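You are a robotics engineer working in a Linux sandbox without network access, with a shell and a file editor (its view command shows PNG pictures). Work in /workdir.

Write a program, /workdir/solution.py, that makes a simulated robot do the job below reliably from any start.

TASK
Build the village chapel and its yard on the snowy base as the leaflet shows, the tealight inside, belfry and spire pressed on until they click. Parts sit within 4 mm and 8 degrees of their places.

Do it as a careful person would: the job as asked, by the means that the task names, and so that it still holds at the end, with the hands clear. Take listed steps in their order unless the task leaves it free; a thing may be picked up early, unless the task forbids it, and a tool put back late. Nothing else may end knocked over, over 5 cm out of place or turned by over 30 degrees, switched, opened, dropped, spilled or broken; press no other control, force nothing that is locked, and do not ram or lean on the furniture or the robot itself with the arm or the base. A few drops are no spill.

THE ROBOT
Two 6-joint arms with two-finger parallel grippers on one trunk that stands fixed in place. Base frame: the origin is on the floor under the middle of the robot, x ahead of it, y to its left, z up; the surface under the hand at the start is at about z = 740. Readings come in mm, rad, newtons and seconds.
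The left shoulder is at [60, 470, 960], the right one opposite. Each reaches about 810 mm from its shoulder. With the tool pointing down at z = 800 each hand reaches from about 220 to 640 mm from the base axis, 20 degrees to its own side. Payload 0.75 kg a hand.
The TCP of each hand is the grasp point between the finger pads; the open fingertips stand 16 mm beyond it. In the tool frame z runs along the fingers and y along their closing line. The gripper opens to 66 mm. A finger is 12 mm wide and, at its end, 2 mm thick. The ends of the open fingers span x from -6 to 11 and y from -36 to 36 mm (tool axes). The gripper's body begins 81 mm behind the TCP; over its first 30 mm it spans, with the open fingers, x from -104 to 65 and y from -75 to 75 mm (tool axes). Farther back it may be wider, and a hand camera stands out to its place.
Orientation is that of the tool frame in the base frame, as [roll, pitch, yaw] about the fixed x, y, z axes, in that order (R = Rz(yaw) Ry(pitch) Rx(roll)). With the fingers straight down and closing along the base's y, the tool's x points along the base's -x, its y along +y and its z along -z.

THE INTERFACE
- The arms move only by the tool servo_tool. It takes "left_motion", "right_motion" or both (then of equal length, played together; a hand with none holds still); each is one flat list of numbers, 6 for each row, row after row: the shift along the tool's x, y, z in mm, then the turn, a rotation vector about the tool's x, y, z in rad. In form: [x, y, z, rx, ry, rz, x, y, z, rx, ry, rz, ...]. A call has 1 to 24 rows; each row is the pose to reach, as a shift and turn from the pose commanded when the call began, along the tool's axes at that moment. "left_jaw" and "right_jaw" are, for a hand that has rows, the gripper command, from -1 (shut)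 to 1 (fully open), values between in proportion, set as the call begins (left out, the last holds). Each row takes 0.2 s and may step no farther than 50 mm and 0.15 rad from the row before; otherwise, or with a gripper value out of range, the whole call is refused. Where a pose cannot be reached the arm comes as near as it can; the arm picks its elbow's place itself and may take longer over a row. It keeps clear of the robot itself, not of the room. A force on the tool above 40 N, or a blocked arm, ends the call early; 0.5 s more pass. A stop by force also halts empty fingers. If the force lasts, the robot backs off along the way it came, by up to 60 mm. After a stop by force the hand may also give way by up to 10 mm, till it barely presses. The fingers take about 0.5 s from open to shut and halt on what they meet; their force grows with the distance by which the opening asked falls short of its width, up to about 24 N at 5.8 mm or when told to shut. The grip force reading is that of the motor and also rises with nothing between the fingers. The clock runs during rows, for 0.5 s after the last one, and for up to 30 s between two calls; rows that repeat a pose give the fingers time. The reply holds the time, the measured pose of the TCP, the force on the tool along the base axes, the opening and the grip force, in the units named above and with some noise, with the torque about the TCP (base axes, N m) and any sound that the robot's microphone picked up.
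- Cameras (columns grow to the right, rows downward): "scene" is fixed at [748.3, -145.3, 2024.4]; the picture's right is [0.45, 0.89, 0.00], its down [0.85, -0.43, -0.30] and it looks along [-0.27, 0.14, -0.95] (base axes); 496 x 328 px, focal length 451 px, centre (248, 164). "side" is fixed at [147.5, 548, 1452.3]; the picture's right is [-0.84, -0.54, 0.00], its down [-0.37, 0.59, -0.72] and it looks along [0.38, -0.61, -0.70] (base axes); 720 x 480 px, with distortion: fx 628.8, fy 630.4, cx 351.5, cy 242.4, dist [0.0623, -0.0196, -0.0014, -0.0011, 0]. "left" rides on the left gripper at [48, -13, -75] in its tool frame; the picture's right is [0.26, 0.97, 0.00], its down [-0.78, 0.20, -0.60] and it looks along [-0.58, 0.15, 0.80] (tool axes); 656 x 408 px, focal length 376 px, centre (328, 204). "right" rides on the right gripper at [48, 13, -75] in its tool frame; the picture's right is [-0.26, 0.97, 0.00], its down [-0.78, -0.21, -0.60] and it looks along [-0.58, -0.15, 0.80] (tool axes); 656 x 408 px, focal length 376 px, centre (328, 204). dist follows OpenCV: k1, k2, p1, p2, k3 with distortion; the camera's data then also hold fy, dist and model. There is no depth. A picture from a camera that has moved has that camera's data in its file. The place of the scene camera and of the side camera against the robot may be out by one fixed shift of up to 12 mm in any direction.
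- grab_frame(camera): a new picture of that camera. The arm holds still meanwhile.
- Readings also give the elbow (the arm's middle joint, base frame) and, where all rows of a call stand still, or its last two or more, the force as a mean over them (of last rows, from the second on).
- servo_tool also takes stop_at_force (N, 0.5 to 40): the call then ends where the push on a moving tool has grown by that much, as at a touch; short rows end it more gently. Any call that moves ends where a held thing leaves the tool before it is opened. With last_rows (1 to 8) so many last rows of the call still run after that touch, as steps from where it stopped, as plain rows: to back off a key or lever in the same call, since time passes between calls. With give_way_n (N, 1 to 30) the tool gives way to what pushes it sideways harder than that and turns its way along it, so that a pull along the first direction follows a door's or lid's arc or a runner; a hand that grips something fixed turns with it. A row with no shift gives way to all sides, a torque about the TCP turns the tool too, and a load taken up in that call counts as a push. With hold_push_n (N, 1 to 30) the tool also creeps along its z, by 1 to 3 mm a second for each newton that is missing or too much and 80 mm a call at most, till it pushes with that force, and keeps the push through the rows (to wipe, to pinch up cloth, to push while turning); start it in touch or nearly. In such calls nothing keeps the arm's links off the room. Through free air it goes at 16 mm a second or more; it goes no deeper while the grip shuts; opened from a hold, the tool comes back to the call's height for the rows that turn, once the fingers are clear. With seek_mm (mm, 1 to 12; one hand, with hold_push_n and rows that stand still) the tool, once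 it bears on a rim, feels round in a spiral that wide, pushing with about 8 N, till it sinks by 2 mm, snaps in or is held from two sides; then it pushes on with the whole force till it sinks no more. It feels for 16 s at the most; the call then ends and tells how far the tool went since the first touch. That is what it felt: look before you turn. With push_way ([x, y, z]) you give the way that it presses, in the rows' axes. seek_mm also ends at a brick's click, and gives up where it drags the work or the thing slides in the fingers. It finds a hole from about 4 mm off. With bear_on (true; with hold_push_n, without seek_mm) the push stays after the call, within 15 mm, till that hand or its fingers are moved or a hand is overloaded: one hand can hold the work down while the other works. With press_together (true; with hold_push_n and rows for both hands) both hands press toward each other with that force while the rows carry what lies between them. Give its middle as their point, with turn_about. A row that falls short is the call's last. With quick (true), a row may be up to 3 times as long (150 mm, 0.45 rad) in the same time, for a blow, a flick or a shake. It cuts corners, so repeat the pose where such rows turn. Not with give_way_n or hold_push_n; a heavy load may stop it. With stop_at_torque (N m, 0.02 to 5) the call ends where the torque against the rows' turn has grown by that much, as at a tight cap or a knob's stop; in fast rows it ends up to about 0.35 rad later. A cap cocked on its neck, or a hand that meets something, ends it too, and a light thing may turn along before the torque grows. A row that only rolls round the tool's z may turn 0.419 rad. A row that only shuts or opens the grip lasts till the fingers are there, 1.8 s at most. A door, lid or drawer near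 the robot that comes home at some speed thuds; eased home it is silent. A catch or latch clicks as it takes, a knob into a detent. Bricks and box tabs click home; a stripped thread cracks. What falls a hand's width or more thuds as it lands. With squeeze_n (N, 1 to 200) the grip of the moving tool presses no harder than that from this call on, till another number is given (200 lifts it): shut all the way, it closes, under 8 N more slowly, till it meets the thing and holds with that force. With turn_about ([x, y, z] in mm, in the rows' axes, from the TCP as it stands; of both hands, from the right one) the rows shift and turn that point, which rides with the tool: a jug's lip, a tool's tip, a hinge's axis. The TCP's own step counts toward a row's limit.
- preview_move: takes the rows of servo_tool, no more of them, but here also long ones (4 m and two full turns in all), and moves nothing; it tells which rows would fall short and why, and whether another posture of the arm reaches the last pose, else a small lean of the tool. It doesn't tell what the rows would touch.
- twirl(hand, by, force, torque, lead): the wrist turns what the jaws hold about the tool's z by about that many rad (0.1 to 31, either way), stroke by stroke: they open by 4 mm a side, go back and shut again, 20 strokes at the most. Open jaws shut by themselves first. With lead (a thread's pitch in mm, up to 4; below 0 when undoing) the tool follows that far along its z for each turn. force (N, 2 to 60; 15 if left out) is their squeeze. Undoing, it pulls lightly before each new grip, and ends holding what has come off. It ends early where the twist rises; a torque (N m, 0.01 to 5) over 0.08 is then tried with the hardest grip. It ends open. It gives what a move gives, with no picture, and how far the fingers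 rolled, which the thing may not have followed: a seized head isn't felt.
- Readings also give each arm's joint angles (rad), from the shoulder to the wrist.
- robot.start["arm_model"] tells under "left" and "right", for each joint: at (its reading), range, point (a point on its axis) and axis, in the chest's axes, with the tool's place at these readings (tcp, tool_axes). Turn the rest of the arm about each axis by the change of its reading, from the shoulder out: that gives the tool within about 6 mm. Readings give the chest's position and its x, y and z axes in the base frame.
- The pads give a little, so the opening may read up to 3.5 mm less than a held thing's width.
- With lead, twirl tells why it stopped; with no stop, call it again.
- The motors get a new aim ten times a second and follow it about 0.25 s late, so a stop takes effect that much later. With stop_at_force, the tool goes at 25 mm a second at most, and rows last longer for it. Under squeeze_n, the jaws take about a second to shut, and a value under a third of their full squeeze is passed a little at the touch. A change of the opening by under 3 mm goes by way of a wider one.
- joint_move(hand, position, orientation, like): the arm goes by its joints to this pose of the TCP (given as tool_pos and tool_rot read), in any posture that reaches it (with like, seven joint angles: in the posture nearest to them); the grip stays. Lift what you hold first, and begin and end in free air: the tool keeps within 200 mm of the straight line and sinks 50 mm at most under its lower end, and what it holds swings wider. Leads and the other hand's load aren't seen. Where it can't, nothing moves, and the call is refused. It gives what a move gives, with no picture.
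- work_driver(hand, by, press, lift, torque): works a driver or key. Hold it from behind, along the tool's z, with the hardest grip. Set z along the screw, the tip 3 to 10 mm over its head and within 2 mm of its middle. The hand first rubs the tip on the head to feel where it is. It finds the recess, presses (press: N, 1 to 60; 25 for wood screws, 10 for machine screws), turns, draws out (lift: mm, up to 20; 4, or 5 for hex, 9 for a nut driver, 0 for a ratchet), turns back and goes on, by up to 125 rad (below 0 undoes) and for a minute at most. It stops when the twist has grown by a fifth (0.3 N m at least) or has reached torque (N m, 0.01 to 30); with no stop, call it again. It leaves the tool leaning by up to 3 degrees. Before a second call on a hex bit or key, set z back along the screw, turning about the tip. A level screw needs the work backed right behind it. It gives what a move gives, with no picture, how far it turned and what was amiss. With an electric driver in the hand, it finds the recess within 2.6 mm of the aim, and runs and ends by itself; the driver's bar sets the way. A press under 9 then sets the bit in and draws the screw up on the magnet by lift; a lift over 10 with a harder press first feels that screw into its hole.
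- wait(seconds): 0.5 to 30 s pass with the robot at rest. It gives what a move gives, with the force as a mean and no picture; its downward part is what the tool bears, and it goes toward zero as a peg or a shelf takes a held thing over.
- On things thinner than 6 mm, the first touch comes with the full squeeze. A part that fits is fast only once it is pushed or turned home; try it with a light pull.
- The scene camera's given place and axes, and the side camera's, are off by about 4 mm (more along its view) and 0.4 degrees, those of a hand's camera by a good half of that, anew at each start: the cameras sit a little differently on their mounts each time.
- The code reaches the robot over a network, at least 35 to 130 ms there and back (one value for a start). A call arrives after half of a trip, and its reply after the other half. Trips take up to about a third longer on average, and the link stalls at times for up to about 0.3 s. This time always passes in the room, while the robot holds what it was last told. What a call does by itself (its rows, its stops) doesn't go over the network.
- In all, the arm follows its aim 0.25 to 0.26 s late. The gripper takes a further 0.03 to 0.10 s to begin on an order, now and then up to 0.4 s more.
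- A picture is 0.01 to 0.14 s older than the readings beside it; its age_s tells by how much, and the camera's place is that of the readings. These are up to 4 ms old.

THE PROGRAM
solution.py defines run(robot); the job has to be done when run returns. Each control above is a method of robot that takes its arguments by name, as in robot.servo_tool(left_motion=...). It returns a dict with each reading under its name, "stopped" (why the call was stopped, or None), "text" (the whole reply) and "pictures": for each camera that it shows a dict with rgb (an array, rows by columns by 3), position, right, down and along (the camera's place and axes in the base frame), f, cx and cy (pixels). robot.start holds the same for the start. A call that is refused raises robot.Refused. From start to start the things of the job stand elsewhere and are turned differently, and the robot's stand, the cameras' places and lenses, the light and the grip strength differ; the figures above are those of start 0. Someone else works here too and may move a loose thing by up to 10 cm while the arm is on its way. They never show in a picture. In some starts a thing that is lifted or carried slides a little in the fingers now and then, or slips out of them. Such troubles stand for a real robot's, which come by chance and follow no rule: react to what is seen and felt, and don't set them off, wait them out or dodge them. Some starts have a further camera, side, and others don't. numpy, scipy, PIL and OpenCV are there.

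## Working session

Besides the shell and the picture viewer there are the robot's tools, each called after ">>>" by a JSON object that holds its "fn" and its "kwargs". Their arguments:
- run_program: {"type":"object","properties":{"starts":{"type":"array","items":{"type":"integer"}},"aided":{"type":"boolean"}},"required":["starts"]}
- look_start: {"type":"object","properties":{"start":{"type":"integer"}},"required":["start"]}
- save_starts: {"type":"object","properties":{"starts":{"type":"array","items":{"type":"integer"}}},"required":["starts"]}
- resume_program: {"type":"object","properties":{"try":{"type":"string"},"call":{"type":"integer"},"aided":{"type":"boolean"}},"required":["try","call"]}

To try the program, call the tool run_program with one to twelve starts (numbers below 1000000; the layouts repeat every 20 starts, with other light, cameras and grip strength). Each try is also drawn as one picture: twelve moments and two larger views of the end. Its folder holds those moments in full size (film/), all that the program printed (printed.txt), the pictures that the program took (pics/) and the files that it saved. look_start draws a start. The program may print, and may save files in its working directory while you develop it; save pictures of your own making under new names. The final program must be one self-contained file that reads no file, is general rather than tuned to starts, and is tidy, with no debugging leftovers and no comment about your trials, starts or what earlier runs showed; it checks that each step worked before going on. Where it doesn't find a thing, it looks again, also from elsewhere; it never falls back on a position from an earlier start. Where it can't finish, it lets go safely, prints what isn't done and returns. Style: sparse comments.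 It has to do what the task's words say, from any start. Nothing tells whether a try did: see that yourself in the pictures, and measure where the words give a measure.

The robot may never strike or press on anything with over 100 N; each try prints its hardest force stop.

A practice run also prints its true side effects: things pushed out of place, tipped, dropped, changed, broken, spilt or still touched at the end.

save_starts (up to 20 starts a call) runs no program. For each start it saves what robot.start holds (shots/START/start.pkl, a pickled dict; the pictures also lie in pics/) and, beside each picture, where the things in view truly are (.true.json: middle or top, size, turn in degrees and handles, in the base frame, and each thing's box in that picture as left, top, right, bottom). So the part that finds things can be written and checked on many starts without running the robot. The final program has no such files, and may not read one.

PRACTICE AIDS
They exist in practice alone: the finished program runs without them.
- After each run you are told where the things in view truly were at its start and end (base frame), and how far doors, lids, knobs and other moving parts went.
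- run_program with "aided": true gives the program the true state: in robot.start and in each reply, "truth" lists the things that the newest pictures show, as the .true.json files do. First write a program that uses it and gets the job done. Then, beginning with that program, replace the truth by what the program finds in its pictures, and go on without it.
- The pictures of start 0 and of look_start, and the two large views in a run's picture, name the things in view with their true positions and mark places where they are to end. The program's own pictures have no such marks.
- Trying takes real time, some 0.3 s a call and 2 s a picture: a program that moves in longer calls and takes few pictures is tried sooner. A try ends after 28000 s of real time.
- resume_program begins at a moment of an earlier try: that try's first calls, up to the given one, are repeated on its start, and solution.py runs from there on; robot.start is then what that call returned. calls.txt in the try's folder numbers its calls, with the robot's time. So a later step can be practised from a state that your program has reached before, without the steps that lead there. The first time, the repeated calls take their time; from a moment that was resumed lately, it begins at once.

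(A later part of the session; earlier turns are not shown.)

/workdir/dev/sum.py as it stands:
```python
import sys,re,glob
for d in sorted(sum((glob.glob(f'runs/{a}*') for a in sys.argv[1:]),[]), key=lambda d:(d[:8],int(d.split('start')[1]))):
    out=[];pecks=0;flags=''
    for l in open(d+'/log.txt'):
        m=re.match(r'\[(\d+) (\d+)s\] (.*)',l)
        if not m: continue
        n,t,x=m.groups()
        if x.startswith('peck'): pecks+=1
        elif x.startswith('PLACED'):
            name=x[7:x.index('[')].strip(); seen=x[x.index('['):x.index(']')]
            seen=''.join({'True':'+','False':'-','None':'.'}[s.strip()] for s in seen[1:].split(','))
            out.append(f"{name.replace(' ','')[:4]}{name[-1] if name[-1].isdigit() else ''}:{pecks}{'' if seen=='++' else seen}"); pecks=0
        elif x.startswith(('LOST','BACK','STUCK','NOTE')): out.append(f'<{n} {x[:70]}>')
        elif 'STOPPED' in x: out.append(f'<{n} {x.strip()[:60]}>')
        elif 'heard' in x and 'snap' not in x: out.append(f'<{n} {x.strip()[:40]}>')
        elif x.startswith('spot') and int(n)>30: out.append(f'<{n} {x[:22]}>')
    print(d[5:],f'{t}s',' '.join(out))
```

>>> {"fn": "run_program", "kwargs": {"starts": [26,30,34,36,37,38,21,24,20,22,23,25]}}

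```text
start 26: the program ran to its end; ended at 1055 s after 723 calls; force stops 0; side effects: none; picture: runs/027_start26/film.png
truly, at the start (base frame, mm): snowy base middle [542.0, -28.0, 750.0], turned -85.0 degrees; battery tealight middle [370.0, -262.0, 761.0], turned -122.0 degrees; door gable middle [550.0, 196.0, 804.0], turned -95.0 degrees; window gable middle [589.0, 192.0, 804.0], turned -95.0 degrees; chapel wall middle [473.0, 203.0, 778.0], turned -95.0 degrees; chapel wall middle [512.0, 199.0, 778.0], turned -95.0 degrees; snowy roof middle [583.0, -245.0, 784.0], turned -88.0 degrees; picket fence middle [317.0, 217.0, 766.0], turned -95.0 degrees; picket fence middle [356.0, 214.0, 766.0], turned -95.0 degrees; picket fence middle [395.0, 210.0, 766.0], turned -95.0 degrees; picket fence middle [434.0, 207.0, 766.0], turned -95.0 degrees; snowman middle [330.0, 76.0, 776.0], turned -97.0 degrees; brush tree middle [323.0, 17.0, 781.0], turned -97.0 degrees; brush tree middle [315.0, -43.0, 781.0], turned -97.0 degrees; street lantern middle [308.0, -102.0, 790.0], turned -97.0 degrees; tall brush tree middle [300.0, -162.0, 796.0], turned -97.0 degrees
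truly, at the end (base frame, mm): snowy base middle [511.0, -7.0, 750.0], turned -84.0 degrees; battery tealight middle [534.0, 16.0, 770.0], turned 155.0 degrees; door gable middle [497.0, 11.0, 807.0], turned -83.0 degrees; window gable middle [571.0, 19.0, 807.0], turned -83.0 degrees; chapel wall middle [538.0, -22.0, 792.0], turned 6.0 degrees; chapel wall middle [530.0, 51.0, 792.0], turned 7.0 degrees; snowy roof middle [535.0, 15.0, 849.0], turned -83.0 degrees; picket fence middle [482.0, -124.0, 769.0], turned -174.0 degrees; picket fence middle [434.0, -56.0, 769.0], turned -84.0 degrees; picket fence middle [422.0, 55.0, 769.0], turned -84.0 degrees; picket fence middle [457.0, 100.0, 769.0], turned 6.0 degrees; snowman middle [477.0, -61.0, 779.0], turned -85.0 degrees; brush tree middle [564.0, 105.0, 784.0], turned -69.0 degrees; brush tree middle [537.0, -101.0, 784.0], turned 24.0 degrees; street lantern middle [457.0, 59.0, 793.0], turned -9.0 degrees; tall brush tree middle [587.0, -80.0, 799.0], turned 171.0 degrees
The chapel and its yard are built.

start 30: the program ran to its end; ended at 1070 s after 724 calls; force stops 0; side effects: none; picture: runs/027_start30/film.png
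truly, at the start (base frame, mm): snowy base middle [504.0, -12.0, 750.0], turned -92.0 degrees; battery tealight middle [320.0, -242.0, 761.0], turned -55.0 degrees; door gable middle [573.0, 198.0, 804.0], turned -95.0 degrees; window gable middle [612.0, 195.0, 804.0], turned -95.0 degrees; chapel wall middle [495.0, 204.0, 778.0], turned -95.0 degrees; chapel wall middle [534.0, 201.0, 778.0], turned -95.0 degrees; snowy roof middle [566.0, -237.0, 784.0], turned -97.0 degrees; picket fence middle [340.0, 216.0, 766.0], turned -95.0 degrees; picket fence middle [378.0, 213.0, 766.0], turned -95.0 degrees; picket fence middle [417.0, 210.0, 766.0], turned -95.0 degrees; picket fence middle [456.0, 207.0, 766.0], turned -95.0 degrees; snowman middle [339.0, 79.0, 776.0], turned -90.0 degrees; brush tree middle [339.0, 19.0, 781.0], turned -90.0 degrees; brush tree middle [339.0, -41.0, 781.0], turned -90.0 degrees; street lantern middle [339.0, -101.0, 790.0], turned -90.0 degrees; tall brush tree middle [339.0, -161.0, 796.0], turned -90.0 degrees
truly, at the end (base frame, mm): snowy base middle [507.0, -10.0, 750.0], turned -91.0 degrees; battery tealight middle [533.0, 10.0, 770.0], turned -98.0 degrees; door gable middle [495.0, 10.0, 807.0], turned -91.0 degrees; window gable middle [570.0, 9.0, 807.0], turned -91.0 degrees; chapel wall middle [532.0, -28.0, 792.0], turned -1.0 degrees; chapel wall middle [533.0, 46.0, 792.0], turned -1.0 degrees; snowy roof middle [535.0, 9.0, 850.0], turned -91.0 degrees; picket fence middle [463.0, -122.0, 769.0], turned 179.0 degrees; picket fence middle [424.0, -49.0, 769.0], turned -91.0 degrees; picket fence middle [426.0, 63.0, 769.0], turned 89.0 degrees; picket fence middle [467.0, 103.0, 769.0], turned -1.0 degrees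; snowman middle [466.0, -60.0, 779.0], turned -91.0 degrees; brush tree middle [573.0, 94.0, 784.0], turned -166.0 degrees; brush tree middle [521.0, -107.0, 784.0], turned -92.0 degrees; street lantern middle [462.0, 63.0, 793.0], turned -16.0 degrees; tall brush tree middle [574.0, -91.0, 799.0], turned -106.0 degrees
The chapel and its yard are built.

start 34: the program ran to its end; ended at 968 s after 717 calls; force stops 0; side effects: none; picture: runs/027_start34/film.png
truly, at the start (base frame, mm): snowy base middle [545.0, -8.0, 750.0], turned -94.0 degrees; battery tealight middle [351.0, -257.0, 761.0], turned -89.0 degrees; door gable middle [592.0, 216.0, 804.0], turned -91.0 degrees; window gable middle [631.0, 215.0, 804.0], turned -91.0 degrees; chapel wall middle [514.0, 218.0, 778.0], turned -91.0 degrees; chapel wall middle [553.0, 217.0, 778.0], turned -91.0 degrees; snowy roof middle [567.0, -235.0, 784.0], turned -84.0 degrees; picket fence middle [358.0, 221.0, 766.0], turned -91.0 degrees; picket fence middle [397.0, 220.0, 766.0], turned -91.0 degrees; picket fence middle [436.0, 219.0, 766.0], turned -91.0 degrees; picket fence middle [475.0, 219.0, 766.0], turned -91.0 degrees; snowman middle [351.0, 50.0, 776.0], turned -91.0 degrees; brush tree middle [350.0, -10.0, 781.0], turned -91.0 degrees; brush tree middle [350.0, -70.0, 781.0], turned -91.0 degrees; street lantern middle [349.0, -130.0, 790.0], turned -91.0 degrees; tall brush tree middle [349.0, -190.0, 796.0], turned -91.0 degrees
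truly, at the end (base frame, mm): snowy base middle [508.0, 1.0, 750.0], turned -93.0 degrees; battery tealight middle [533.0, 20.0, 770.0], turned 177.0 degrees; door gable middle [496.0, 21.0, 807.0], turned -93.0 degrees; window gable middle [571.0, 17.0, 807.0], turned -93.0 degrees; chapel wall middle [531.0, -18.0, 792.0], turned -3.0 degrees; chapel wall middle [535.0, 55.0, 792.0], turned -3.0 degrees; snowy roof middle [534.0, 19.0, 849.0], turned -93.0 degrees; picket fence middle [357.0, 221.0, 766.0], turned -91.0 degrees; picket fence middle [396.0, 221.0, 766.0], turned -91.0 degrees; picket fence middle [435.0, 220.0, 766.0], turned -91.0 degrees; picket fence middle [474.0, 219.0, 766.0], turned -91.0 degrees; snowman middle [351.0, 56.0, 777.0], turned -91.0 degrees; brush tree middle [578.0, 103.0, 784.0], turned -168.0 degrees; brush tree middle [518.0, -96.0, 784.0], turned 42.0 degrees; street lantern middle [347.0, -124.0, 790.0], turned -91.0 degrees; tall brush tree middle [408.0, -202.0, 753.0], turned -141.0 degrees
Stopped, because the tall tree can't be found. Not in place: tall tree, lantern, snowman, fence 1, fence 2, fence 3, fence 4.

start 36: the program ran to its end; ended at 753 s after 546 calls; force stops 0; side effects: none; picture: runs/027_start36/film.png
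truly, at the start (base frame, mm): snowy base middle [474.0, -24.0, 750.0], turned -94.0 degrees; battery tealight middle [308.0, -284.0, 761.0], turned -86.0 degrees; door gable middle [581.0, 200.0, 804.0], turned -86.0 degrees; window gable middle [620.0, 202.0, 804.0], turned -86.0 degrees; chapel wall middle [503.0, 195.0, 778.0], turned -86.0 degrees; chapel wall middle [542.0, 197.0, 778.0], turned -86.0 degrees; snowy roof middle [594.0, -242.0, 784.0], turned -85.0 degrees; picket fence middle [347.0, 184.0, 766.0], turned -86.0 degrees; picket fence middle [386.0, 187.0, 766.0], turned -86.0 degrees; picket fence middle [425.0, 189.0, 766.0], turned -86.0 degrees; picket fence middle [464.0, 192.0, 766.0], turned -86.0 degrees; snowman middle [310.0, 84.0, 776.0], turned -87.0 degrees; brush tree middle [314.0, 24.0, 781.0], turned -87.0 degrees; brush tree middle [317.0, -36.0, 781.0], turned -87.0 degrees; street lantern middle [321.0, -96.0, 790.0], turned -87.0 degrees; tall brush tree middle [324.0, -156.0, 796.0], turned -87.0 degrees
truly, at the end (base frame, mm): snowy base middle [478.0, -22.0, 750.0], turned -92.0 degrees; battery tealight middle [504.0, -3.0, 770.0], turned 135.0 degrees; door gable middle [467.0, -1.0, 807.0], turned -92.0 degrees; window gable middle [542.0, -4.0, 807.0], turned -92.0 degrees; chapel wall middle [503.0, -40.0, 792.0], turned -2.0 degrees; chapel wall middle [506.0, 34.0, 792.0], turned -2.0 degrees; snowy roof middle [506.0, -3.0, 850.0], turned -92.0 degrees; picket fence middle [349.0, 184.0, 766.0], turned -86.0 degrees; picket fence middle [388.0, 187.0, 766.0], turned -86.0 degrees; picket fence middle [427.0, 189.0, 766.0], turned -86.0 degrees; picket fence middle [466.0, 192.0, 766.0], turned -86.0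 degrees; snowman middle [314.0, 92.0, 777.0], turned -87.0 degrees; brush tree middle [547.0, 81.0, 784.0], turned 162.0 degrees; brush tree middle [490.0, -118.0, 784.0], turned 132.0 degrees; street lantern middle [322.0, -87.0, 790.0], turned -87.0 degrees; tall brush tree middle [325.0, -147.0, 796.0], turned -88.0 degrees
Stopped, because the tall tree doesn't go in. Not in place: tall tree, lantern, snowman, fence 1, fence 2, fence 3, fence 4.

start 37: the program ran to its end; ended at 1007 s after 708 calls; force stops 0; side effects: none; picture: runs/027_start37/film.png
truly, at the start (base frame, mm): snowy base middle [520.0, -24.0, 750.0], turned -85.0 degrees; battery tealight middle [358.0, -238.0, 761.0], turned -110.0 degrees; door gable middle [539.0, 202.0, 804.0], turned -90.0 degrees; window gable middle [578.0, 202.0, 804.0], turned -90.0 degrees; chapel wall middle [461.0, 203.0, 778.0], turned -90.0 degrees; chapel wall middle [500.0, 203.0, 778.0], turned -90.0 degrees; snowy roof middle [570.0, -245.0, 784.0], turned -94.0 degrees; picket fence middle [305.0, 204.0, 766.0], turned -90.0 degrees; picket fence middle [344.0, 204.0, 766.0], turned -90.0 degrees; picket fence middle [383.0, 204.0, 766.0], turned -90.0 degrees; picket fence middle [422.0, 203.0, 766.0], turned -90.0 degrees; snowman middle [300.0, 90.0, 776.0], turned -80.0 degrees; brush tree middle [311.0, 31.0, 781.0], turned -80.0 degrees; brush tree middle [321.0, -28.0, 781.0], turned -80.0 degrees; street lantern middle [332.0, -87.0, 790.0], turned -80.0 degrees; tall brush tree middle [343.0, -146.0, 796.0], turned -80.0 degrees
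truly, at the end (base frame, mm): snowy base middle [507.0, -9.0, 750.0], turned -84.0 degrees; battery tealight middle [530.0, 14.0, 770.0], turned 136.0 degrees; door gable middle [493.0, 10.0, 807.0], turned -84.0 degrees; window gable middle [567.0, 18.0, 807.0], turned -84.0 degrees; chapel wall middle [534.0, -23.0, 792.0], turned 6.0 degrees; chapel wall middle [526.0, 50.0, 792.0], turned 6.0 degrees; snowy roof middle [532.0, 14.0, 850.0], turned -84.0 degrees; picket fence middle [477.0, -125.0, 769.0], turned -174.0 degrees; picket fence middle [430.0, -57.0, 769.0], turned -84.0 degrees; picket fence middle [418.0, 54.0, 769.0], turned -84.0 degrees; picket fence middle [453.0, 99.0, 769.0], turned 6.0 degrees; snowman middle [472.0, -63.0, 779.0], turned -85.0 degrees; brush tree middle [561.0, 103.0, 784.0], turned 111.0 degrees; brush tree middle [532.0, -103.0, 784.0], turned 9.0 degrees; street lantern middle [454.0, 58.0, 793.0], turned -9.0 degrees; tall brush tree middle [583.0, -81.0, 799.0], turned 170.0 degrees
The chapel and its yard are built.

start 38: the program ran to its end; ended at 1036 s after 748 calls; force stops 0; side effects: none; picture: runs/027_start38/film.png
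truly, at the start (base frame, mm): snowy base middle [534.0, -34.0, 750.0], turned -94.0 degrees; battery tealight middle [341.0, -288.0, 761.0], turned -84.0 degrees; door gable middle [588.0, 203.0, 804.0], turned -92.0 degrees; window gable middle [627.0, 202.0, 804.0], turned -92.0 degrees; chapel wall middle [510.0, 205.0, 778.0], turned -92.0 degrees; chapel wall middle [549.0, 204.0, 778.0], turned -92.0 degrees; snowy roof middle [573.0, -248.0, 784.0], turned -90.0 degrees; picket fence middle [354.0, 209.0, 766.0], turned -92.0 degrees; picket fence middle [393.0, 208.0, 766.0], turned -92.0 degrees; picket fence middle [432.0, 207.0, 766.0], turned -92.0 degrees; picket fence middle [471.0, 206.0, 766.0], turned -92.0 degrees; snowman middle [363.0, 98.0, 776.0], turned -94.0 degrees; brush tree middle [359.0, 38.0, 781.0], turned -94.0 degrees; brush tree middle [354.0, -22.0, 781.0], turned -94.0 degrees; street lantern middle [349.0, -82.0, 790.0], turned -94.0 degrees; tall brush tree middle [345.0, -142.0, 796.0], turned -94.0 degrees
truly, at the end (base frame, mm): snowy base middle [497.0, -26.0, 750.0], turned -95.0 degrees; battery tealight middle [524.0, -7.0, 770.0], turned 46.0 degrees; door gable middle [488.0, -5.0, 807.0], turned -94.0 degrees; window gable middle [562.0, -10.0, 807.0], turned -94.0 degrees; chapel wall middle [522.0, -45.0, 792.0], turned -5.0 degrees; chapel wall middle [527.0, 29.0, 792.0], turned -5.0 degrees; snowy roof middle [526.0, -8.0, 850.0], turned -95.0 degrees; picket fence middle [447.0, -135.0, 769.0], turned 176.0 degrees; picket fence middle [412.0, -59.0, 769.0], turned -95.0 degrees; picket fence middle [422.0, 52.0, 769.0], turned -94.0 degrees; picket fence middle [464.0, 91.0, 769.0], turned -5.0 degrees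; snowman middle [454.0, -72.0, 779.0], turned -95.0 degrees; brush tree middle [571.0, 75.0, 784.0], turned -64.0 degrees; brush tree middle [506.0, -122.0, 784.0], turned 130.0 degrees; street lantern middle [457.0, 49.0, 793.0], turned -20.0 degrees; tall brush tree middle [559.0, -111.0, 799.0], turned -65.0 degrees
The chapel and its yard are built.

start 21: the program ran to its end; ended at 972 s after 674 calls; force stops 0; side effects: none; picture: runs/027_start21/film.png
truly, at the start (base frame, mm): snowy base middle [502.0, -30.0, 750.0], turned -84.0 degrees; battery tealight middle [329.0, -262.0, 761.0], turned -78.0 degrees; door gable middle [531.0, 197.0, 804.0], turned -86.0 degrees; window gable middle [570.0, 200.0, 804.0], turned -86.0 degrees; chapel wall middle [453.0, 193.0, 778.0], turned -86.0 degrees; chapel wall middle [492.0, 195.0, 778.0], turned -86.0 degrees; snowy roof middle [592.0, -250.0, 784.0], turned -90.0 degrees; picket fence middle [297.0, 183.0, 766.0], turned -86.0 degrees; picket fence middle [336.0, 185.0, 766.0], turned -86.0 degrees; picket fence middle [375.0, 188.0, 766.0], turned -86.0 degrees; picket fence middle [414.0, 190.0, 766.0], turned -86.0 degrees; snowman middle [330.0, 68.0, 776.0], turned -90.0 degrees; brush tree middle [331.0, 8.0, 781.0], turned -90.0 degrees; brush tree middle [331.0, -52.0, 781.0], turned -90.0 degrees; street lantern middle [331.0, -112.0, 790.0], turned -90.0 degrees; tall brush tree middle [331.0, -172.0, 796.0], turned -90.0 degrees
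truly, at the end (base frame, mm): snowy base middle [486.0, -11.0, 750.0], turned -84.0 degrees; battery tealight middle [510.0, 12.0, 770.0], turned -177.0 degrees; door gable middle [473.0, 8.0, 807.0], turned -84.0 degrees; window gable middle [546.0, 15.0, 807.0], turned -84.0 degrees; chapel wall middle [513.0, -25.0, 792.0], turned 6.0 degrees; chapel wall middle [505.0, 48.0, 792.0], turned 6.0 degrees; snowy roof middle [511.0, 12.0, 850.0], turned -84.0 degrees; picket fence middle [455.0, -127.0, 769.0], turned -174.0 degrees; picket fence middle [409.0, -58.0, 769.0], turned -85.0 degrees; picket fence middle [398.0, 52.0, 769.0], turned -84.0 degrees; picket fence middle [434.0, 97.0, 769.0], turned 6.0 degrees; snowman middle [451.0, -64.0, 779.0], turned -84.0 degrees; brush tree middle [541.0, 101.0, 784.0], turned 171.0 degrees; brush tree middle [511.0, -105.0, 784.0], turned -114.0 degrees; street lantern middle [433.0, 56.0, 793.0], turned 6.0 degrees; tall brush tree middle [562.0, -84.0, 799.0], turned 50.0 degrees
The chapel and its yard are built.

start 24: the program ran to its end; ended at 832 s after 569 calls; force stops 0; side effects: none; picture: runs/027_start24/film.png
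truly, at the start (base frame, mm): snowy base middle [490.0, -18.0, 750.0], turned -84.0 degrees; battery tealight middle [368.0, -278.0, 761.0], turned -90.0 degrees; door gable middle [583.0, 211.0, 804.0], turned -86.0 degrees; window gable middle [621.0, 213.0, 804.0], turned -86.0 degrees; chapel wall middle [505.0, 206.0, 778.0], turned -86.0 degrees; chapel wall middle [544.0, 208.0, 778.0], turned -86.0 degrees; snowy roof middle [573.0, -248.0, 784.0], turned -90.0 degrees; picket fence middle [349.0, 196.0, 766.0], turned -86.0 degrees; picket fence middle [388.0, 198.0, 766.0], turned -86.0 degrees; picket fence middle [427.0, 201.0, 766.0], turned -86.0 degrees; picket fence middle [466.0, 203.0, 766.0], turned -86.0 degrees; snowman middle [316.0, 71.0, 776.0], turned -84.0 degrees; brush tree middle [322.0, 11.0, 781.0], turned -84.0 degrees; brush tree middle [328.0, -49.0, 781.0], turned -84.0 degrees; street lantern middle [334.0, -108.0, 790.0], turned -84.0 degrees; tall brush tree middle [340.0, -168.0, 796.0], turned -84.0 degrees
truly, at the end (base frame, mm): snowy base middle [490.0, -18.0, 750.0], turned -84.0 degrees; battery tealight middle [513.0, 4.0, 770.0], turned 37.0 degrees; door gable middle [478.0, 0.0, 807.0], turned -84.0 degrees; window gable middle [551.0, 9.0, 807.0], turned -84.0 degrees; chapel wall middle [518.0, -32.0, 792.0], turned 6.0 degrees; chapel wall middle [510.0, 41.0, 792.0], turned 7.0 degrees; snowy roof middle [516.0, 5.0, 850.0], turned -83.0 degrees; picket fence middle [461.0, -135.0, 769.0], turned -174.0 degrees; picket fence middle [385.0, 198.0, 766.0], turned -86.0 degrees; picket fence middle [424.0, 201.0, 766.0], turned -86.0 degrees; picket fence middle [463.0, 203.0, 766.0], turned -86.0 degrees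; snowman middle [456.0, -72.0, 779.0], turned -84.0 degrees; brush tree middle [544.0, 94.0, 784.0], turned 66.0 degrees; brush tree middle [517.0, -112.0, 784.0], turned -99.0 degrees; street lantern middle [437.0, 48.0, 793.0], turned -9.0 degrees; tall brush tree middle [566.0, -90.0, 799.0], turned -175.0 degrees
Stopped, because there is no way to hold the fence. Not in place: fence 2, fence 3, fence 4.

start 20: the program ran to its end; ended at 1034 s after 741 calls; force stops 0; side effects: none; picture: runs/027_start20/film.png
truly, at the start (base frame, mm): snowy base middle [546.0, -9.0, 750.0], turned -91.0 degrees; battery tealight middle [302.0, -249.0, 761.0], turned -97.0 degrees; door gable middle [563.0, 200.0, 804.0], turned -90.0 degrees; window gable middle [602.0, 200.0, 804.0], turned -90.0 degrees; chapel wall middle [485.0, 199.0, 778.0], turned -90.0 degrees; chapel wall middle [524.0, 199.0, 778.0], turned -90.0 degrees; snowy roof middle [549.0, -228.0, 784.0], turned -96.0 degrees; picket fence middle [329.0, 198.0, 766.0], turned -90.0 degrees; picket fence middle [368.0, 198.0, 766.0], turned -90.0 degrees; picket fence middle [407.0, 198.0, 766.0], turned -90.0 degrees; picket fence middle [446.0, 199.0, 766.0], turned -90.0 degrees; snowman middle [330.0, 57.0, 776.0], turned -77.0 degrees; brush tree middle [343.0, -1.0, 781.0], turned -77.0 degrees; brush tree middle [357.0, -60.0, 781.0], turned -77.0 degrees; street lantern middle [370.0, -118.0, 790.0], turned -77.0 degrees; tall brush tree middle [384.0, -177.0, 796.0], turned -77.0 degrees
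truly, at the end (base frame, mm): snowy base middle [507.0, -5.0, 750.0], turned -93.0 degrees; battery tealight middle [533.0, 14.0, 770.0], turned -145.0 degrees; door gable middle [497.0, 16.0, 807.0], turned -92.0 degrees; window gable middle [571.0, 13.0, 807.0], turned -92.0 degrees; chapel wall middle [532.0, -23.0, 792.0], turned -3.0 degrees; chapel wall middle [535.0, 51.0, 792.0], turned -3.0 degrees; snowy roof middle [535.0, 14.0, 849.0], turned -93.0 degrees; picket fence middle [460.0, -115.0, 769.0], turned 177.0 degrees; picket fence middle [424.0, -40.0, 769.0], turned -93.0 degrees; picket fence middle [429.0, 71.0, 769.0], turned -93.0 degrees; picket fence middle [471.0, 110.0, 769.0], turned -3.0 degrees; snowman middle [465.0, -53.0, 779.0], turned -93.0 degrees; brush tree middle [578.0, 98.0, 784.0], turned -63.0 degrees; brush tree middle [519.0, -101.0, 784.0], turned 132.0 degrees; street lantern middle [465.0, 69.0, 793.0], turned -18.0 degrees; tall brush tree middle [571.0, -88.0, 799.0], turned 57.0 degrees
The chapel and its yard are built.

start 22: the program ran to its end; ended at 956 s after 663 calls; force stops 0; side effects: none; picture: runs/027_start22/film.png
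truly, at the start (base frame, mm): snowy base middle [489.0, -20.0, 750.0], turned -101.0 degrees; battery tealight middle [331.0, -274.0, 761.0], turned -85.0 degrees; door gable middle [548.0, 204.0, 804.0], turned -90.0 degrees; window gable middle [587.0, 204.0, 804.0], turned -90.0 degrees; chapel wall middle [470.0, 204.0, 778.0], turned -90.0 degrees; chapel wall middle [509.0, 204.0, 778.0], turned -90.0 degrees; snowy roof middle [573.0, -248.0, 784.0], turned -90.0 degrees; picket fence middle [314.0, 203.0, 766.0], turned -90.0 degrees; picket fence middle [353.0, 203.0, 766.0], turned -90.0 degrees; picket fence middle [392.0, 203.0, 766.0], turned -90.0 degrees; picket fence middle [431.0, 204.0, 766.0], turned -90.0 degrees; snowman middle [326.0, 87.0, 776.0], turned -96.0 degrees; brush tree middle [320.0, 27.0, 781.0], turned -96.0 degrees; brush tree middle [314.0, -33.0, 781.0], turned -96.0 degrees; street lantern middle [308.0, -93.0, 790.0], turned -96.0 degrees; tall brush tree middle [301.0, -152.0, 796.0], turned -96.0 degrees
truly, at the end (base frame, mm): snowy base middle [470.0, 0.0, 750.0], turned -101.0 degrees; battery tealight middle [498.0, 14.0, 770.0], turned -176.0 degrees; door gable middle [462.0, 22.0, 807.0], turned -101.0 degrees; window gable middle [535.0, 8.0, 807.0], turned -101.0 degrees; chapel wall middle [492.0, -22.0, 792.0], turned 169.0 degrees; chapel wall middle [506.0, 51.0, 792.0], turned -11.0 degrees; snowy roof middle [499.0, 15.0, 849.0], turned -101.0 degrees; picket fence middle [407.0, -103.0, 769.0], turned 169.0 degrees; picket fence middle [382.0, -24.0, 769.0], turned 79.0 degrees; picket fence middle [403.0, 86.0, 769.0], turned -101.0 degrees; picket fence middle [450.0, 119.0, 769.0], turned -11.0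 degrees; snowman middle [421.0, -41.0, 779.0], turned -102.0 degrees; brush tree middle [554.0, 91.0, 784.0], turned -71.0 degrees; brush tree middle [466.0, -97.0, 784.0], turned 94.0 degrees; street lantern middle [438.0, 79.0, 793.0], turned -27.0 degrees; tall brush tree middle [521.0, -91.0, 799.0], turned 123.0 degrees
The chapel and its yard are built.

start 23: the program ran to its end; ended at 966 s after 661 calls; force stops 0; side effects: none; picture: runs/027_start23/film.png
truly, at the start (base frame, mm): snowy base middle [541.0, -18.0, 750.0], turned -93.0 degrees; battery tealight middle [307.0, -264.0, 761.0], turned -118.0 degrees; door gable middle [550.0, 201.0, 804.0], turned -92.0 degrees; window gable middle [589.0, 200.0, 804.0], turned -92.0 degrees; chapel wall middle [472.0, 204.0, 778.0], turned -92.0 degrees; chapel wall middle [511.0, 203.0, 778.0], turned -92.0 degrees; snowy roof middle [599.0, -245.0, 784.0], turned -86.0 degrees; picket fence middle [316.0, 209.0, 766.0], turned -92.0 degrees; picket fence middle [355.0, 207.0, 766.0], turned -92.0 degrees; picket fence middle [394.0, 206.0, 766.0], turned -92.0 degrees; picket fence middle [433.0, 205.0, 766.0], turned -92.0 degrees; snowman middle [382.0, 91.0, 776.0], turned -109.0 degrees; brush tree middle [363.0, 34.0, 781.0], turned -109.0 degrees; brush tree middle [343.0, -22.0, 781.0], turned -109.0 degrees; street lantern middle [323.0, -79.0, 790.0], turned -109.0 degrees; tall brush tree middle [303.0, -136.0, 796.0], turned -109.0 degrees
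truly, at the end (base frame, mm): snowy base middle [511.0, 7.0, 750.0], turned -93.0 degrees; battery tealight middle [537.0, 26.0, 770.0], turned -166.0 degrees; door gable middle [500.0, 28.0, 807.0], turned -93.0 degrees; window gable middle [575.0, 24.0, 807.0], turned -93.0 degrees; chapel wall middle [536.0, -11.0, 792.0], turned -3.0 degrees; chapel wall middle [540.0, 62.0, 792.0], turned -3.0 degrees; snowy roof middle [539.0, 26.0, 850.0], turned -93.0 degrees; picket fence middle [463.0, -103.0, 769.0], turned 177.0 degrees; picket fence middle [427.0, -29.0, 769.0], turned 87.0 degrees; picket fence middle [433.0, 83.0, 769.0], turned -93.0 degrees; picket fence middle [475.0, 122.0, 769.0], turned 177.0 degrees; snowman middle [468.0, -41.0, 779.0], turned -93.0 degrees; brush tree middle [581.0, 110.0, 784.0], turned -169.0 degrees; brush tree middle [522.0, -90.0, 784.0], turned -108.0 degrees; street lantern middle [469.0, 81.0, 793.0], turned -18.0 degrees; tall brush tree middle [575.0, -76.0, 799.0], turned -78.0 degrees
The chapel and its yard are built.

start 25: the program ran to its end; ended at 1030 s after 758 calls; force stops 0; side effects: none; picture: runs/027_start25/film.png
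truly, at the start (base frame, mm): snowy base middle [486.0, -22.0, 750.0], turned -100.0 degrees; battery tealight middle [305.0, -272.0, 761.0], turned -97.0 degrees; door gable middle [574.0, 214.0, 804.0], turned -89.0 degrees; window gable middle [613.0, 215.0, 804.0], turned -89.0 degrees; chapel wall middle [496.0, 212.0, 778.0], turned -89.0 degrees; chapel wall middle [535.0, 213.0, 778.0], turned -89.0 degrees; snowy roof middle [573.0, -248.0, 784.0], turned -90.0 degrees; picket fence middle [340.0, 209.0, 766.0], turned -89.0 degrees; picket fence middle [379.0, 209.0, 766.0], turned -89.0 degrees; picket fence middle [418.0, 210.0, 766.0], turned -89.0 degrees; picket fence middle [457.0, 211.0, 766.0], turned -89.0 degrees; snowman middle [318.0, 55.0, 776.0], turned -92.0 degrees; brush tree middle [316.0, -5.0, 781.0], turned -92.0 degrees; brush tree middle [314.0, -64.0, 781.0], turned -92.0 degrees; street lantern middle [313.0, -124.0, 790.0], turned -92.0 degrees; tall brush tree middle [311.0, -184.0, 796.0], turned -92.0 degrees
truly, at the end (base frame, mm): snowy base middle [470.0, -20.0, 750.0], turned -101.0 degrees; battery tealight middle [500.0, -4.0, 770.0], turned 178.0 degrees; door gable middle [463.0, 2.0, 807.0], turned -101.0 degrees; window gable middle [536.0, -12.0, 807.0], turned -101.0 degrees; chapel wall middle [492.0, -41.0, 792.0], turned 169.0 degrees; chapel wall middle [507.0, 31.0, 792.0], turned -11.0 degrees; snowy roof middle [501.0, -5.0, 850.0], turned -101.0 degrees; picket fence middle [408.0, -122.0, 769.0], turned 169.0 degrees; picket fence middle [382.0, -43.0, 769.0], turned -101.0 degrees; picket fence middle [404.0, 66.0, 769.0], turned -101.0 degrees; picket fence middle [451.0, 99.0, 769.0], turned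 -11.0 degrees; snowman middle [422.0, -61.0, 779.0], turned -101.0 degrees; brush tree middle [555.0, 72.0, 784.0], turned -86.0 degrees; brush tree middle [468.0, -117.0, 784.0], turned 48.0 degrees; street lantern middle [439.0, 60.0, 793.0], turned -27.0 degrees; tall brush tree middle [522.0, -111.0, 799.0], turned -71.0 degrees
The chapel and its yard are built.
```

```bash
cd /workdir; python dev/sum.py 027 | cut -c1-900
```

```text
027_start20 967s teal:3 door:2 wind:1 wall1:10 wall2:3+. roof:0 belf:1 spir:2+. tree1:16 tree2:1 tall:1+- lant:1 snow:1 fenc1:1 fenc2:6 fenc3:1 fenc4:1
027_start21 854s teal:1 door:1 wind:1 wall1:3+. wall2:3 roof:0 belf:2 spir:1+. tree1:1 tree2:2 tall:6 lant:1 snow:1 fenc1:1 fenc2:1 fenc3:2 fenc4:1
027_start22 858s teal:1 door:1 wind:2 wall1:3+. wall2:3 roof:0 belf:1 spir:1+. tree1:1 tree2:1 tall:8 lant:1 snow:1 fenc1:1 fenc2:1 fenc3:1 fenc4:1
027_start23 851s teal:1 door:3 wind:1 wall1:5+- wall2:4+. roof:0 belf:1 spir:1+- tree1:1 tree2:2 tall:3 lant:1 snow:1 fenc1:1 fenc2:3 fenc3:1 fenc4:1
027_start24 757s teal:1 door:1 wind:2 wall1:6+. wall2:3 roof:0 belf:3 spir:1+. tree1:3 tree2:1 tall:1 lant:1 snow:1 fenc1:1 <567 STUCK there is no way to hold the fence>
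027_start25 937s teal:1 door:1 wind:1 wall1:3+- wall2:10 roof:0 belf:1 spir:1+. tree1:1 tree2:1 tall:32 lant:1 snow:1 fenc1:1 fenc2:2 fenc3:1 fenc4:1
027_start26 950s teal:1 door:1 wind:3 wall1:14 wall2:4+. <305 spot roof 0.65659267 [> roof:0 belf:1 spir:1 tree1:1 tree2:1 tall:1 lant:1 snow:1 fenc1:1 fenc2:1 fenc3:1 fenc4:2
027_start30 937s teal:1 door:1 wind:1 wall1:3+. wall2:2+. roof:0 belf:1 spir:1+. tree1:1 tree2:1 tall:1 lant:1 snow:1 fenc1:1 <530 BACK the place of the fence is out of reach> fenc2:3 <585 BACK the place of the fence is out of reach> fenc2:5 fenc2:5 fenc3:1 fenc4:1
027_start34 906s teal:1 door:11 wind:1 wall1:4+- wall2:5+. roof:0 belf:1 spir:1 tree1:1 tree2:1 <579 BACK the tall tree doesn't go in> tall:62-- <686 NOTE confirm tall tree False [0. 0. 0. 0. 0. 0.]> <690 NOTE confirm tall tree False [0. 0. 0. 0. 0. 0.]> <694 NOTE confirm tall tree False [0. 0. 0. 0. 0. 0.]> <710 spot strip 0.3370434 [> <716 spot strip 0.3175507 [> <716 STUCK the tall tree can't be found>
027_start36 713s teal:1 door:1 wind:1 wall1:2 wall2:3 roof:0 belf:1 spir:1+. tree1:1 tree2:1 <484 BACK the tall tree doesn't go in> <540 STUCK the tall tree doesn't go in>
027_start37 886s teal:1 door:2 wind:1 wall1:2 wall2:13+. roof:0 belf:1 spir:3+. tree1:2 tree2:1 tall:1 lant:1 snow:1 fenc1:1 fenc2:1 fenc3:1 fenc4:1
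027_start38 955s teal:1 door:4 wind:1 wall1:5 wall2:11+. <338 spot roof 0.4849797 [ > roof:0 belf:2 spir:1+. tree1:1 tree2:1 tall:2 lant:1 snow:1 fenc1:1 fenc2:1 fenc3:3 fenc4:1
```

```bash
cd /workdir; awk '/PLAN tall/{f=1} f' runs/027_start36/log.txt | grep -v " move " | head -48 | cut -c1-150
```

```text
[384 496s] PLAN tall tree right 1.3 [0, 210] [ 0.  0. 23.] 20.0
[386 500s]   view 386_0 right tall tree:76/119 strip:38/52 |u| 0.7 moved [-0.42 -0.71  0.29  0.12 -0.24 -0.02]
[386 501s] PLAN tall tree right 1.3 [210, 210] [ 0.  0. 23.] 20.0
[388 505s]   view 388_0 right tall tree:28/46 strip:16/21 |u| 0.4 moved [ 0.09  0.06  0.17 -0.08  0.07  0.01]
[392 507s]   view 392_0 right tall tree:26/75 |u| 0.1 moved [ 0.01 -0.02  0.01 -0.07  0.02 -0.  ]
[397 515s]   view 397_0 right tall tree:27/77 base:54/55 |u| 0.6 moved [-0.2  -0.06  0.08 -0.15  0.37 -0.01]
[397 515s]   view 397_1 right base:54/55 |u| 0.5 moved [-0.4  -0.08 -0.07  0.    0.02  0.02]
[397 516s]   view 397_2 right tall tree:42/98 base:54/55 |u| 0.8 moved [-0.41 -0.42  3.47 -0.03  3.18 -0.39]
[401 524s]   view 401_0 left tall tree:37/61 base:139/145 |u| 1.3 moved [ 1.73 -0.37  1.27 -0.56 -3.5   0.57]
[404 526s]   view 403_0 left tall tree:41/63 base:139/143 |u| 0.4 moved [ 0.11  0.02  0.11 -0.05  0.15 -0.01]
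[404 526s]   view 404_0 right tall tree:39/77 base:22/24 |u| 1.3 moved [-0.09 -0.08  0.21  0.24 -0.01 -0.04]
[405 527s] peck 0 [-1.92 -0.07 15.86  0.27  0.5   0.02]
[407 530s] peck 1 [-2.65  4.22 14.27  0.49  0.24  0.07]
[411 535s]   view 410_0 left tall tree:36/61 base:139/140 |u| 1.7 moved [ 0.01  0.18 -0.09  0.02  0.25 -0.01]
[411 535s]   view 411_0 right tall tree:35/79 base:16/17 |u| 1.0 moved [-0.08  0.05 -0.01  0.06 -0.04 -0.01]
[411 535s] peck 2 [-0.58 -0.51  8.99  0.08  0.13  0.06]
[413 538s] peck 3 [ 0.52  1.23 14.38  0.32  0.17  0.15]
[415 541s] peck 4 [-1.66  2.47 17.53  0.63  0.41 -0.08]
[419 545s]   view 418_0 left tall tree:44/63 base:141/143 |u| 1.1 moved [-0.05  0.06 -0.01  0.03  0.03  0.01]
[419 546s]   view 419_0 right tall tree:40/78 base:23/24 |u| 0.6 moved [-0.03 -0.11  0.09  0.25 -0.06 -0.02]
[419 546s] peck 5 [-1.07  1.21 16.14  0.56  0.28 -0.21]
[421 548s] peck 6 [ 0.52  1.89 14.08  0.06 -0.11  0.15]
[423 551s] peck 7 [-0.73  4.06 17.66  1.14  0.73  0.29]
[427 556s]   view 426_0 left tall tree:40/65 base:139/142 |u| 0.7 moved [ 0.08  0.   -0.04 -0.04  0.03  0.02]
[427 556s]   view 427_0 right tall tree:34/77 base:22/23 |u| 0.8 moved [ 0.01  0.05  0.03  0.07 -0.05 -0.01]
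[427 556s] peck 8 [-1.44  1.79 16.8   0.69  0.32 -0.05]
[429 559s] peck 9 [-1.97  3.09 14.21  0.47  0.52  0.08]
[431 562s] peck 10 [-3.72  2.13 14.04  0.48  0.22  0.03]
[435 567s]   view 434_0 left tall tree:38/59 base:142/144 |u| 0.6 moved [ 0.12 -0.05 -0.12 -0.02  0.04  0.  ]
[435 568s]   view 435_0 right tall tree:35/75 base:21/22 |u| 0.8 moved [-0.08 -0.03 -0.    0.11 -0.09 -0.01]
[435 568s] peck 11 [ 0.27 -1.47 11.98 -0.21 -0.08  0.22]
[437 571s] peck 12 [-1.4   2.   14.51  0.41  0.23 -0.01]
[439 573s] peck 13 [-1.76  3.08 14.27  0.37  0.22  0.09]
[443 577s]   view 442_0 left tall tree:46/61 base:146/147 |u| 0.4 moved [-0.07  0.    0.11 -0.04  0.15  0.  ]
[443 578s]   view 443_0 right tall tree:31/77 base:19/20 |u| 1.0 moved [-0.08 -0.04  0.11  0.23 -0.07 -0.03]
[443 578s] peck 14 [-0.38 -0.93 10.73  0.4   0.45  0.32]
[445 580s]   view 445_0 left tall tree:40/62 base:146/147 |u| 0.6 moved [-0.15 -0.01 -0.03  0.   -0.08  0.02]
[446 582s] seat [-2.29  1.63  3.84  0.33  0.38  0.15] [-7.2 -6.   7.2] 
[447 584s] seat [-2.19  1.66  3.71  0.22  0.76  0.03] [-10.4  -4.1   8.6] 
[448 585s] seat [-2.38  1.84  3.68  0.3   0.87  0.07] [ 0.4 -1.2 16.9] 
[451 588s]   view 450_0 left tall tree:38/60 base:149/149 |u| 2.6 moved [-0.11  0.12 -0.09 -0.06  0.18  0.01]
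[451 589s]   view 451_0 right tall tree:30/78 base:16/16 |u| 0.6 moved [-0.14 -0.18  0.09 -0.1   0.    0.05]
[451 589s]   view 451_1 right base:16/16 |u| 0.6 moved [-0.07  0.2  -0.01  0.01 -0.    0.06]
[451 589s] seated [-0.86 -0.56  8.1   0.1   1.01 -0.24]
[455 595s]   view 455_0 left tall tree:74/95 base:219/220 |u| 1.3 moved [-0.23  0.27  0.11 -0.04 -0.36  0.09]
[458 598s]   view 457_0 left tall tree:67/97 base:219/220 |u| 0.4 moved [ 0.13  0.01  0.09  0.05 -0.14 -0.01]
[458 598s]   view 458_0 right tall tree:35/76 base:27/28 |u| 0.6 moved [-0.05  0.07  0.05  0.12 -0.05 -0.02]
[459 599s] peck 0 [-0.6   0.09 13.77 -0.04  0.16  0.12]
```

```bash
cd /workdir; ls; wc -l src/*.py dev/*.py; cat dev/mk.sh; cat dev/x0.py
```

```text
dev
pics
runs
shots
solution.py
src
start0
view
   274 src/a_geom.py
    64 src/b_kin.py
   178 src/c_cam.py
   141 src/d_parts.py
   269 src/e_world.py
   199 src/f_arm.py
   212 src/g_plan.py
   457 src/h_task.py
    22 dev/arm0.py
    80 dev/arm1.py
    15 dev/crop.py
     6 dev/dump.py
    32 dev/e1.py
    13 dev/e2.py
    21 dev/eA.py
     7 dev/ed.py
   135 dev/env.py
     6 dev/env0.py
    29 dev/f1.py
    43 dev/f2.py
    40 dev/f3.py
    18 dev/holds.py
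   114 dev/hooks.py
    40 dev/kin.py
    13 dev/m1.py
    33 dev/m2.py
    30 dev/m3.py
    24 dev/m4.py
    73 dev/model0.py
    15 dev/mont.py
    14 dev/ov.py
    20 dev/paints.py
    11 dev/plot.py
    39 dev/r1.py
    12 dev/r2.py
     4 dev/raw.py
    10 dev/scans.py
     7 dev/shares.py
    14 dev/show.py
    12 dev/sim.py
    17 dev/sum.py
    15 dev/t1.py
    14 dev/t2.py
    18 dev/t3.py
    22 dev/t4.py
    25 dev/t5.py
    12 dev/t6.py
    24 dev/t7.py
    25 dev/t8.py
     3 dev/t9.py
   134 dev/viz.py
     8 dev/x0.py
    20 dev/x1.py
     9 dev/x2.py
    16 dev/x3.py
     4 dev/xh.py
  3112 total
#!/bin/bash
# mk.sh [experiment file]
cd /workdir; cat src/*.py dev/hooks.py $1 > solution.py; python -c "import ast;ast.parse(open('solution.py').read())"
_carry, _draw, _survey = Builder.carry, Builder.draw_base, Builder.survey
def carry(s, part):
    try: _carry(s, part)
    except Stuck as e: LOG('STUCK', e); raise
    save(s, part.name.replace(' ', '_'))
def draw_base(s): _draw(s); save(s, 'drawn')
def survey(s): pickle.dump(s.robot.start, open('first.pkl', 'wb')); _survey(s); save(s, 'found')
Builder.carry, Builder.draw_base, Builder.survey = carry, draw_base, survey
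```

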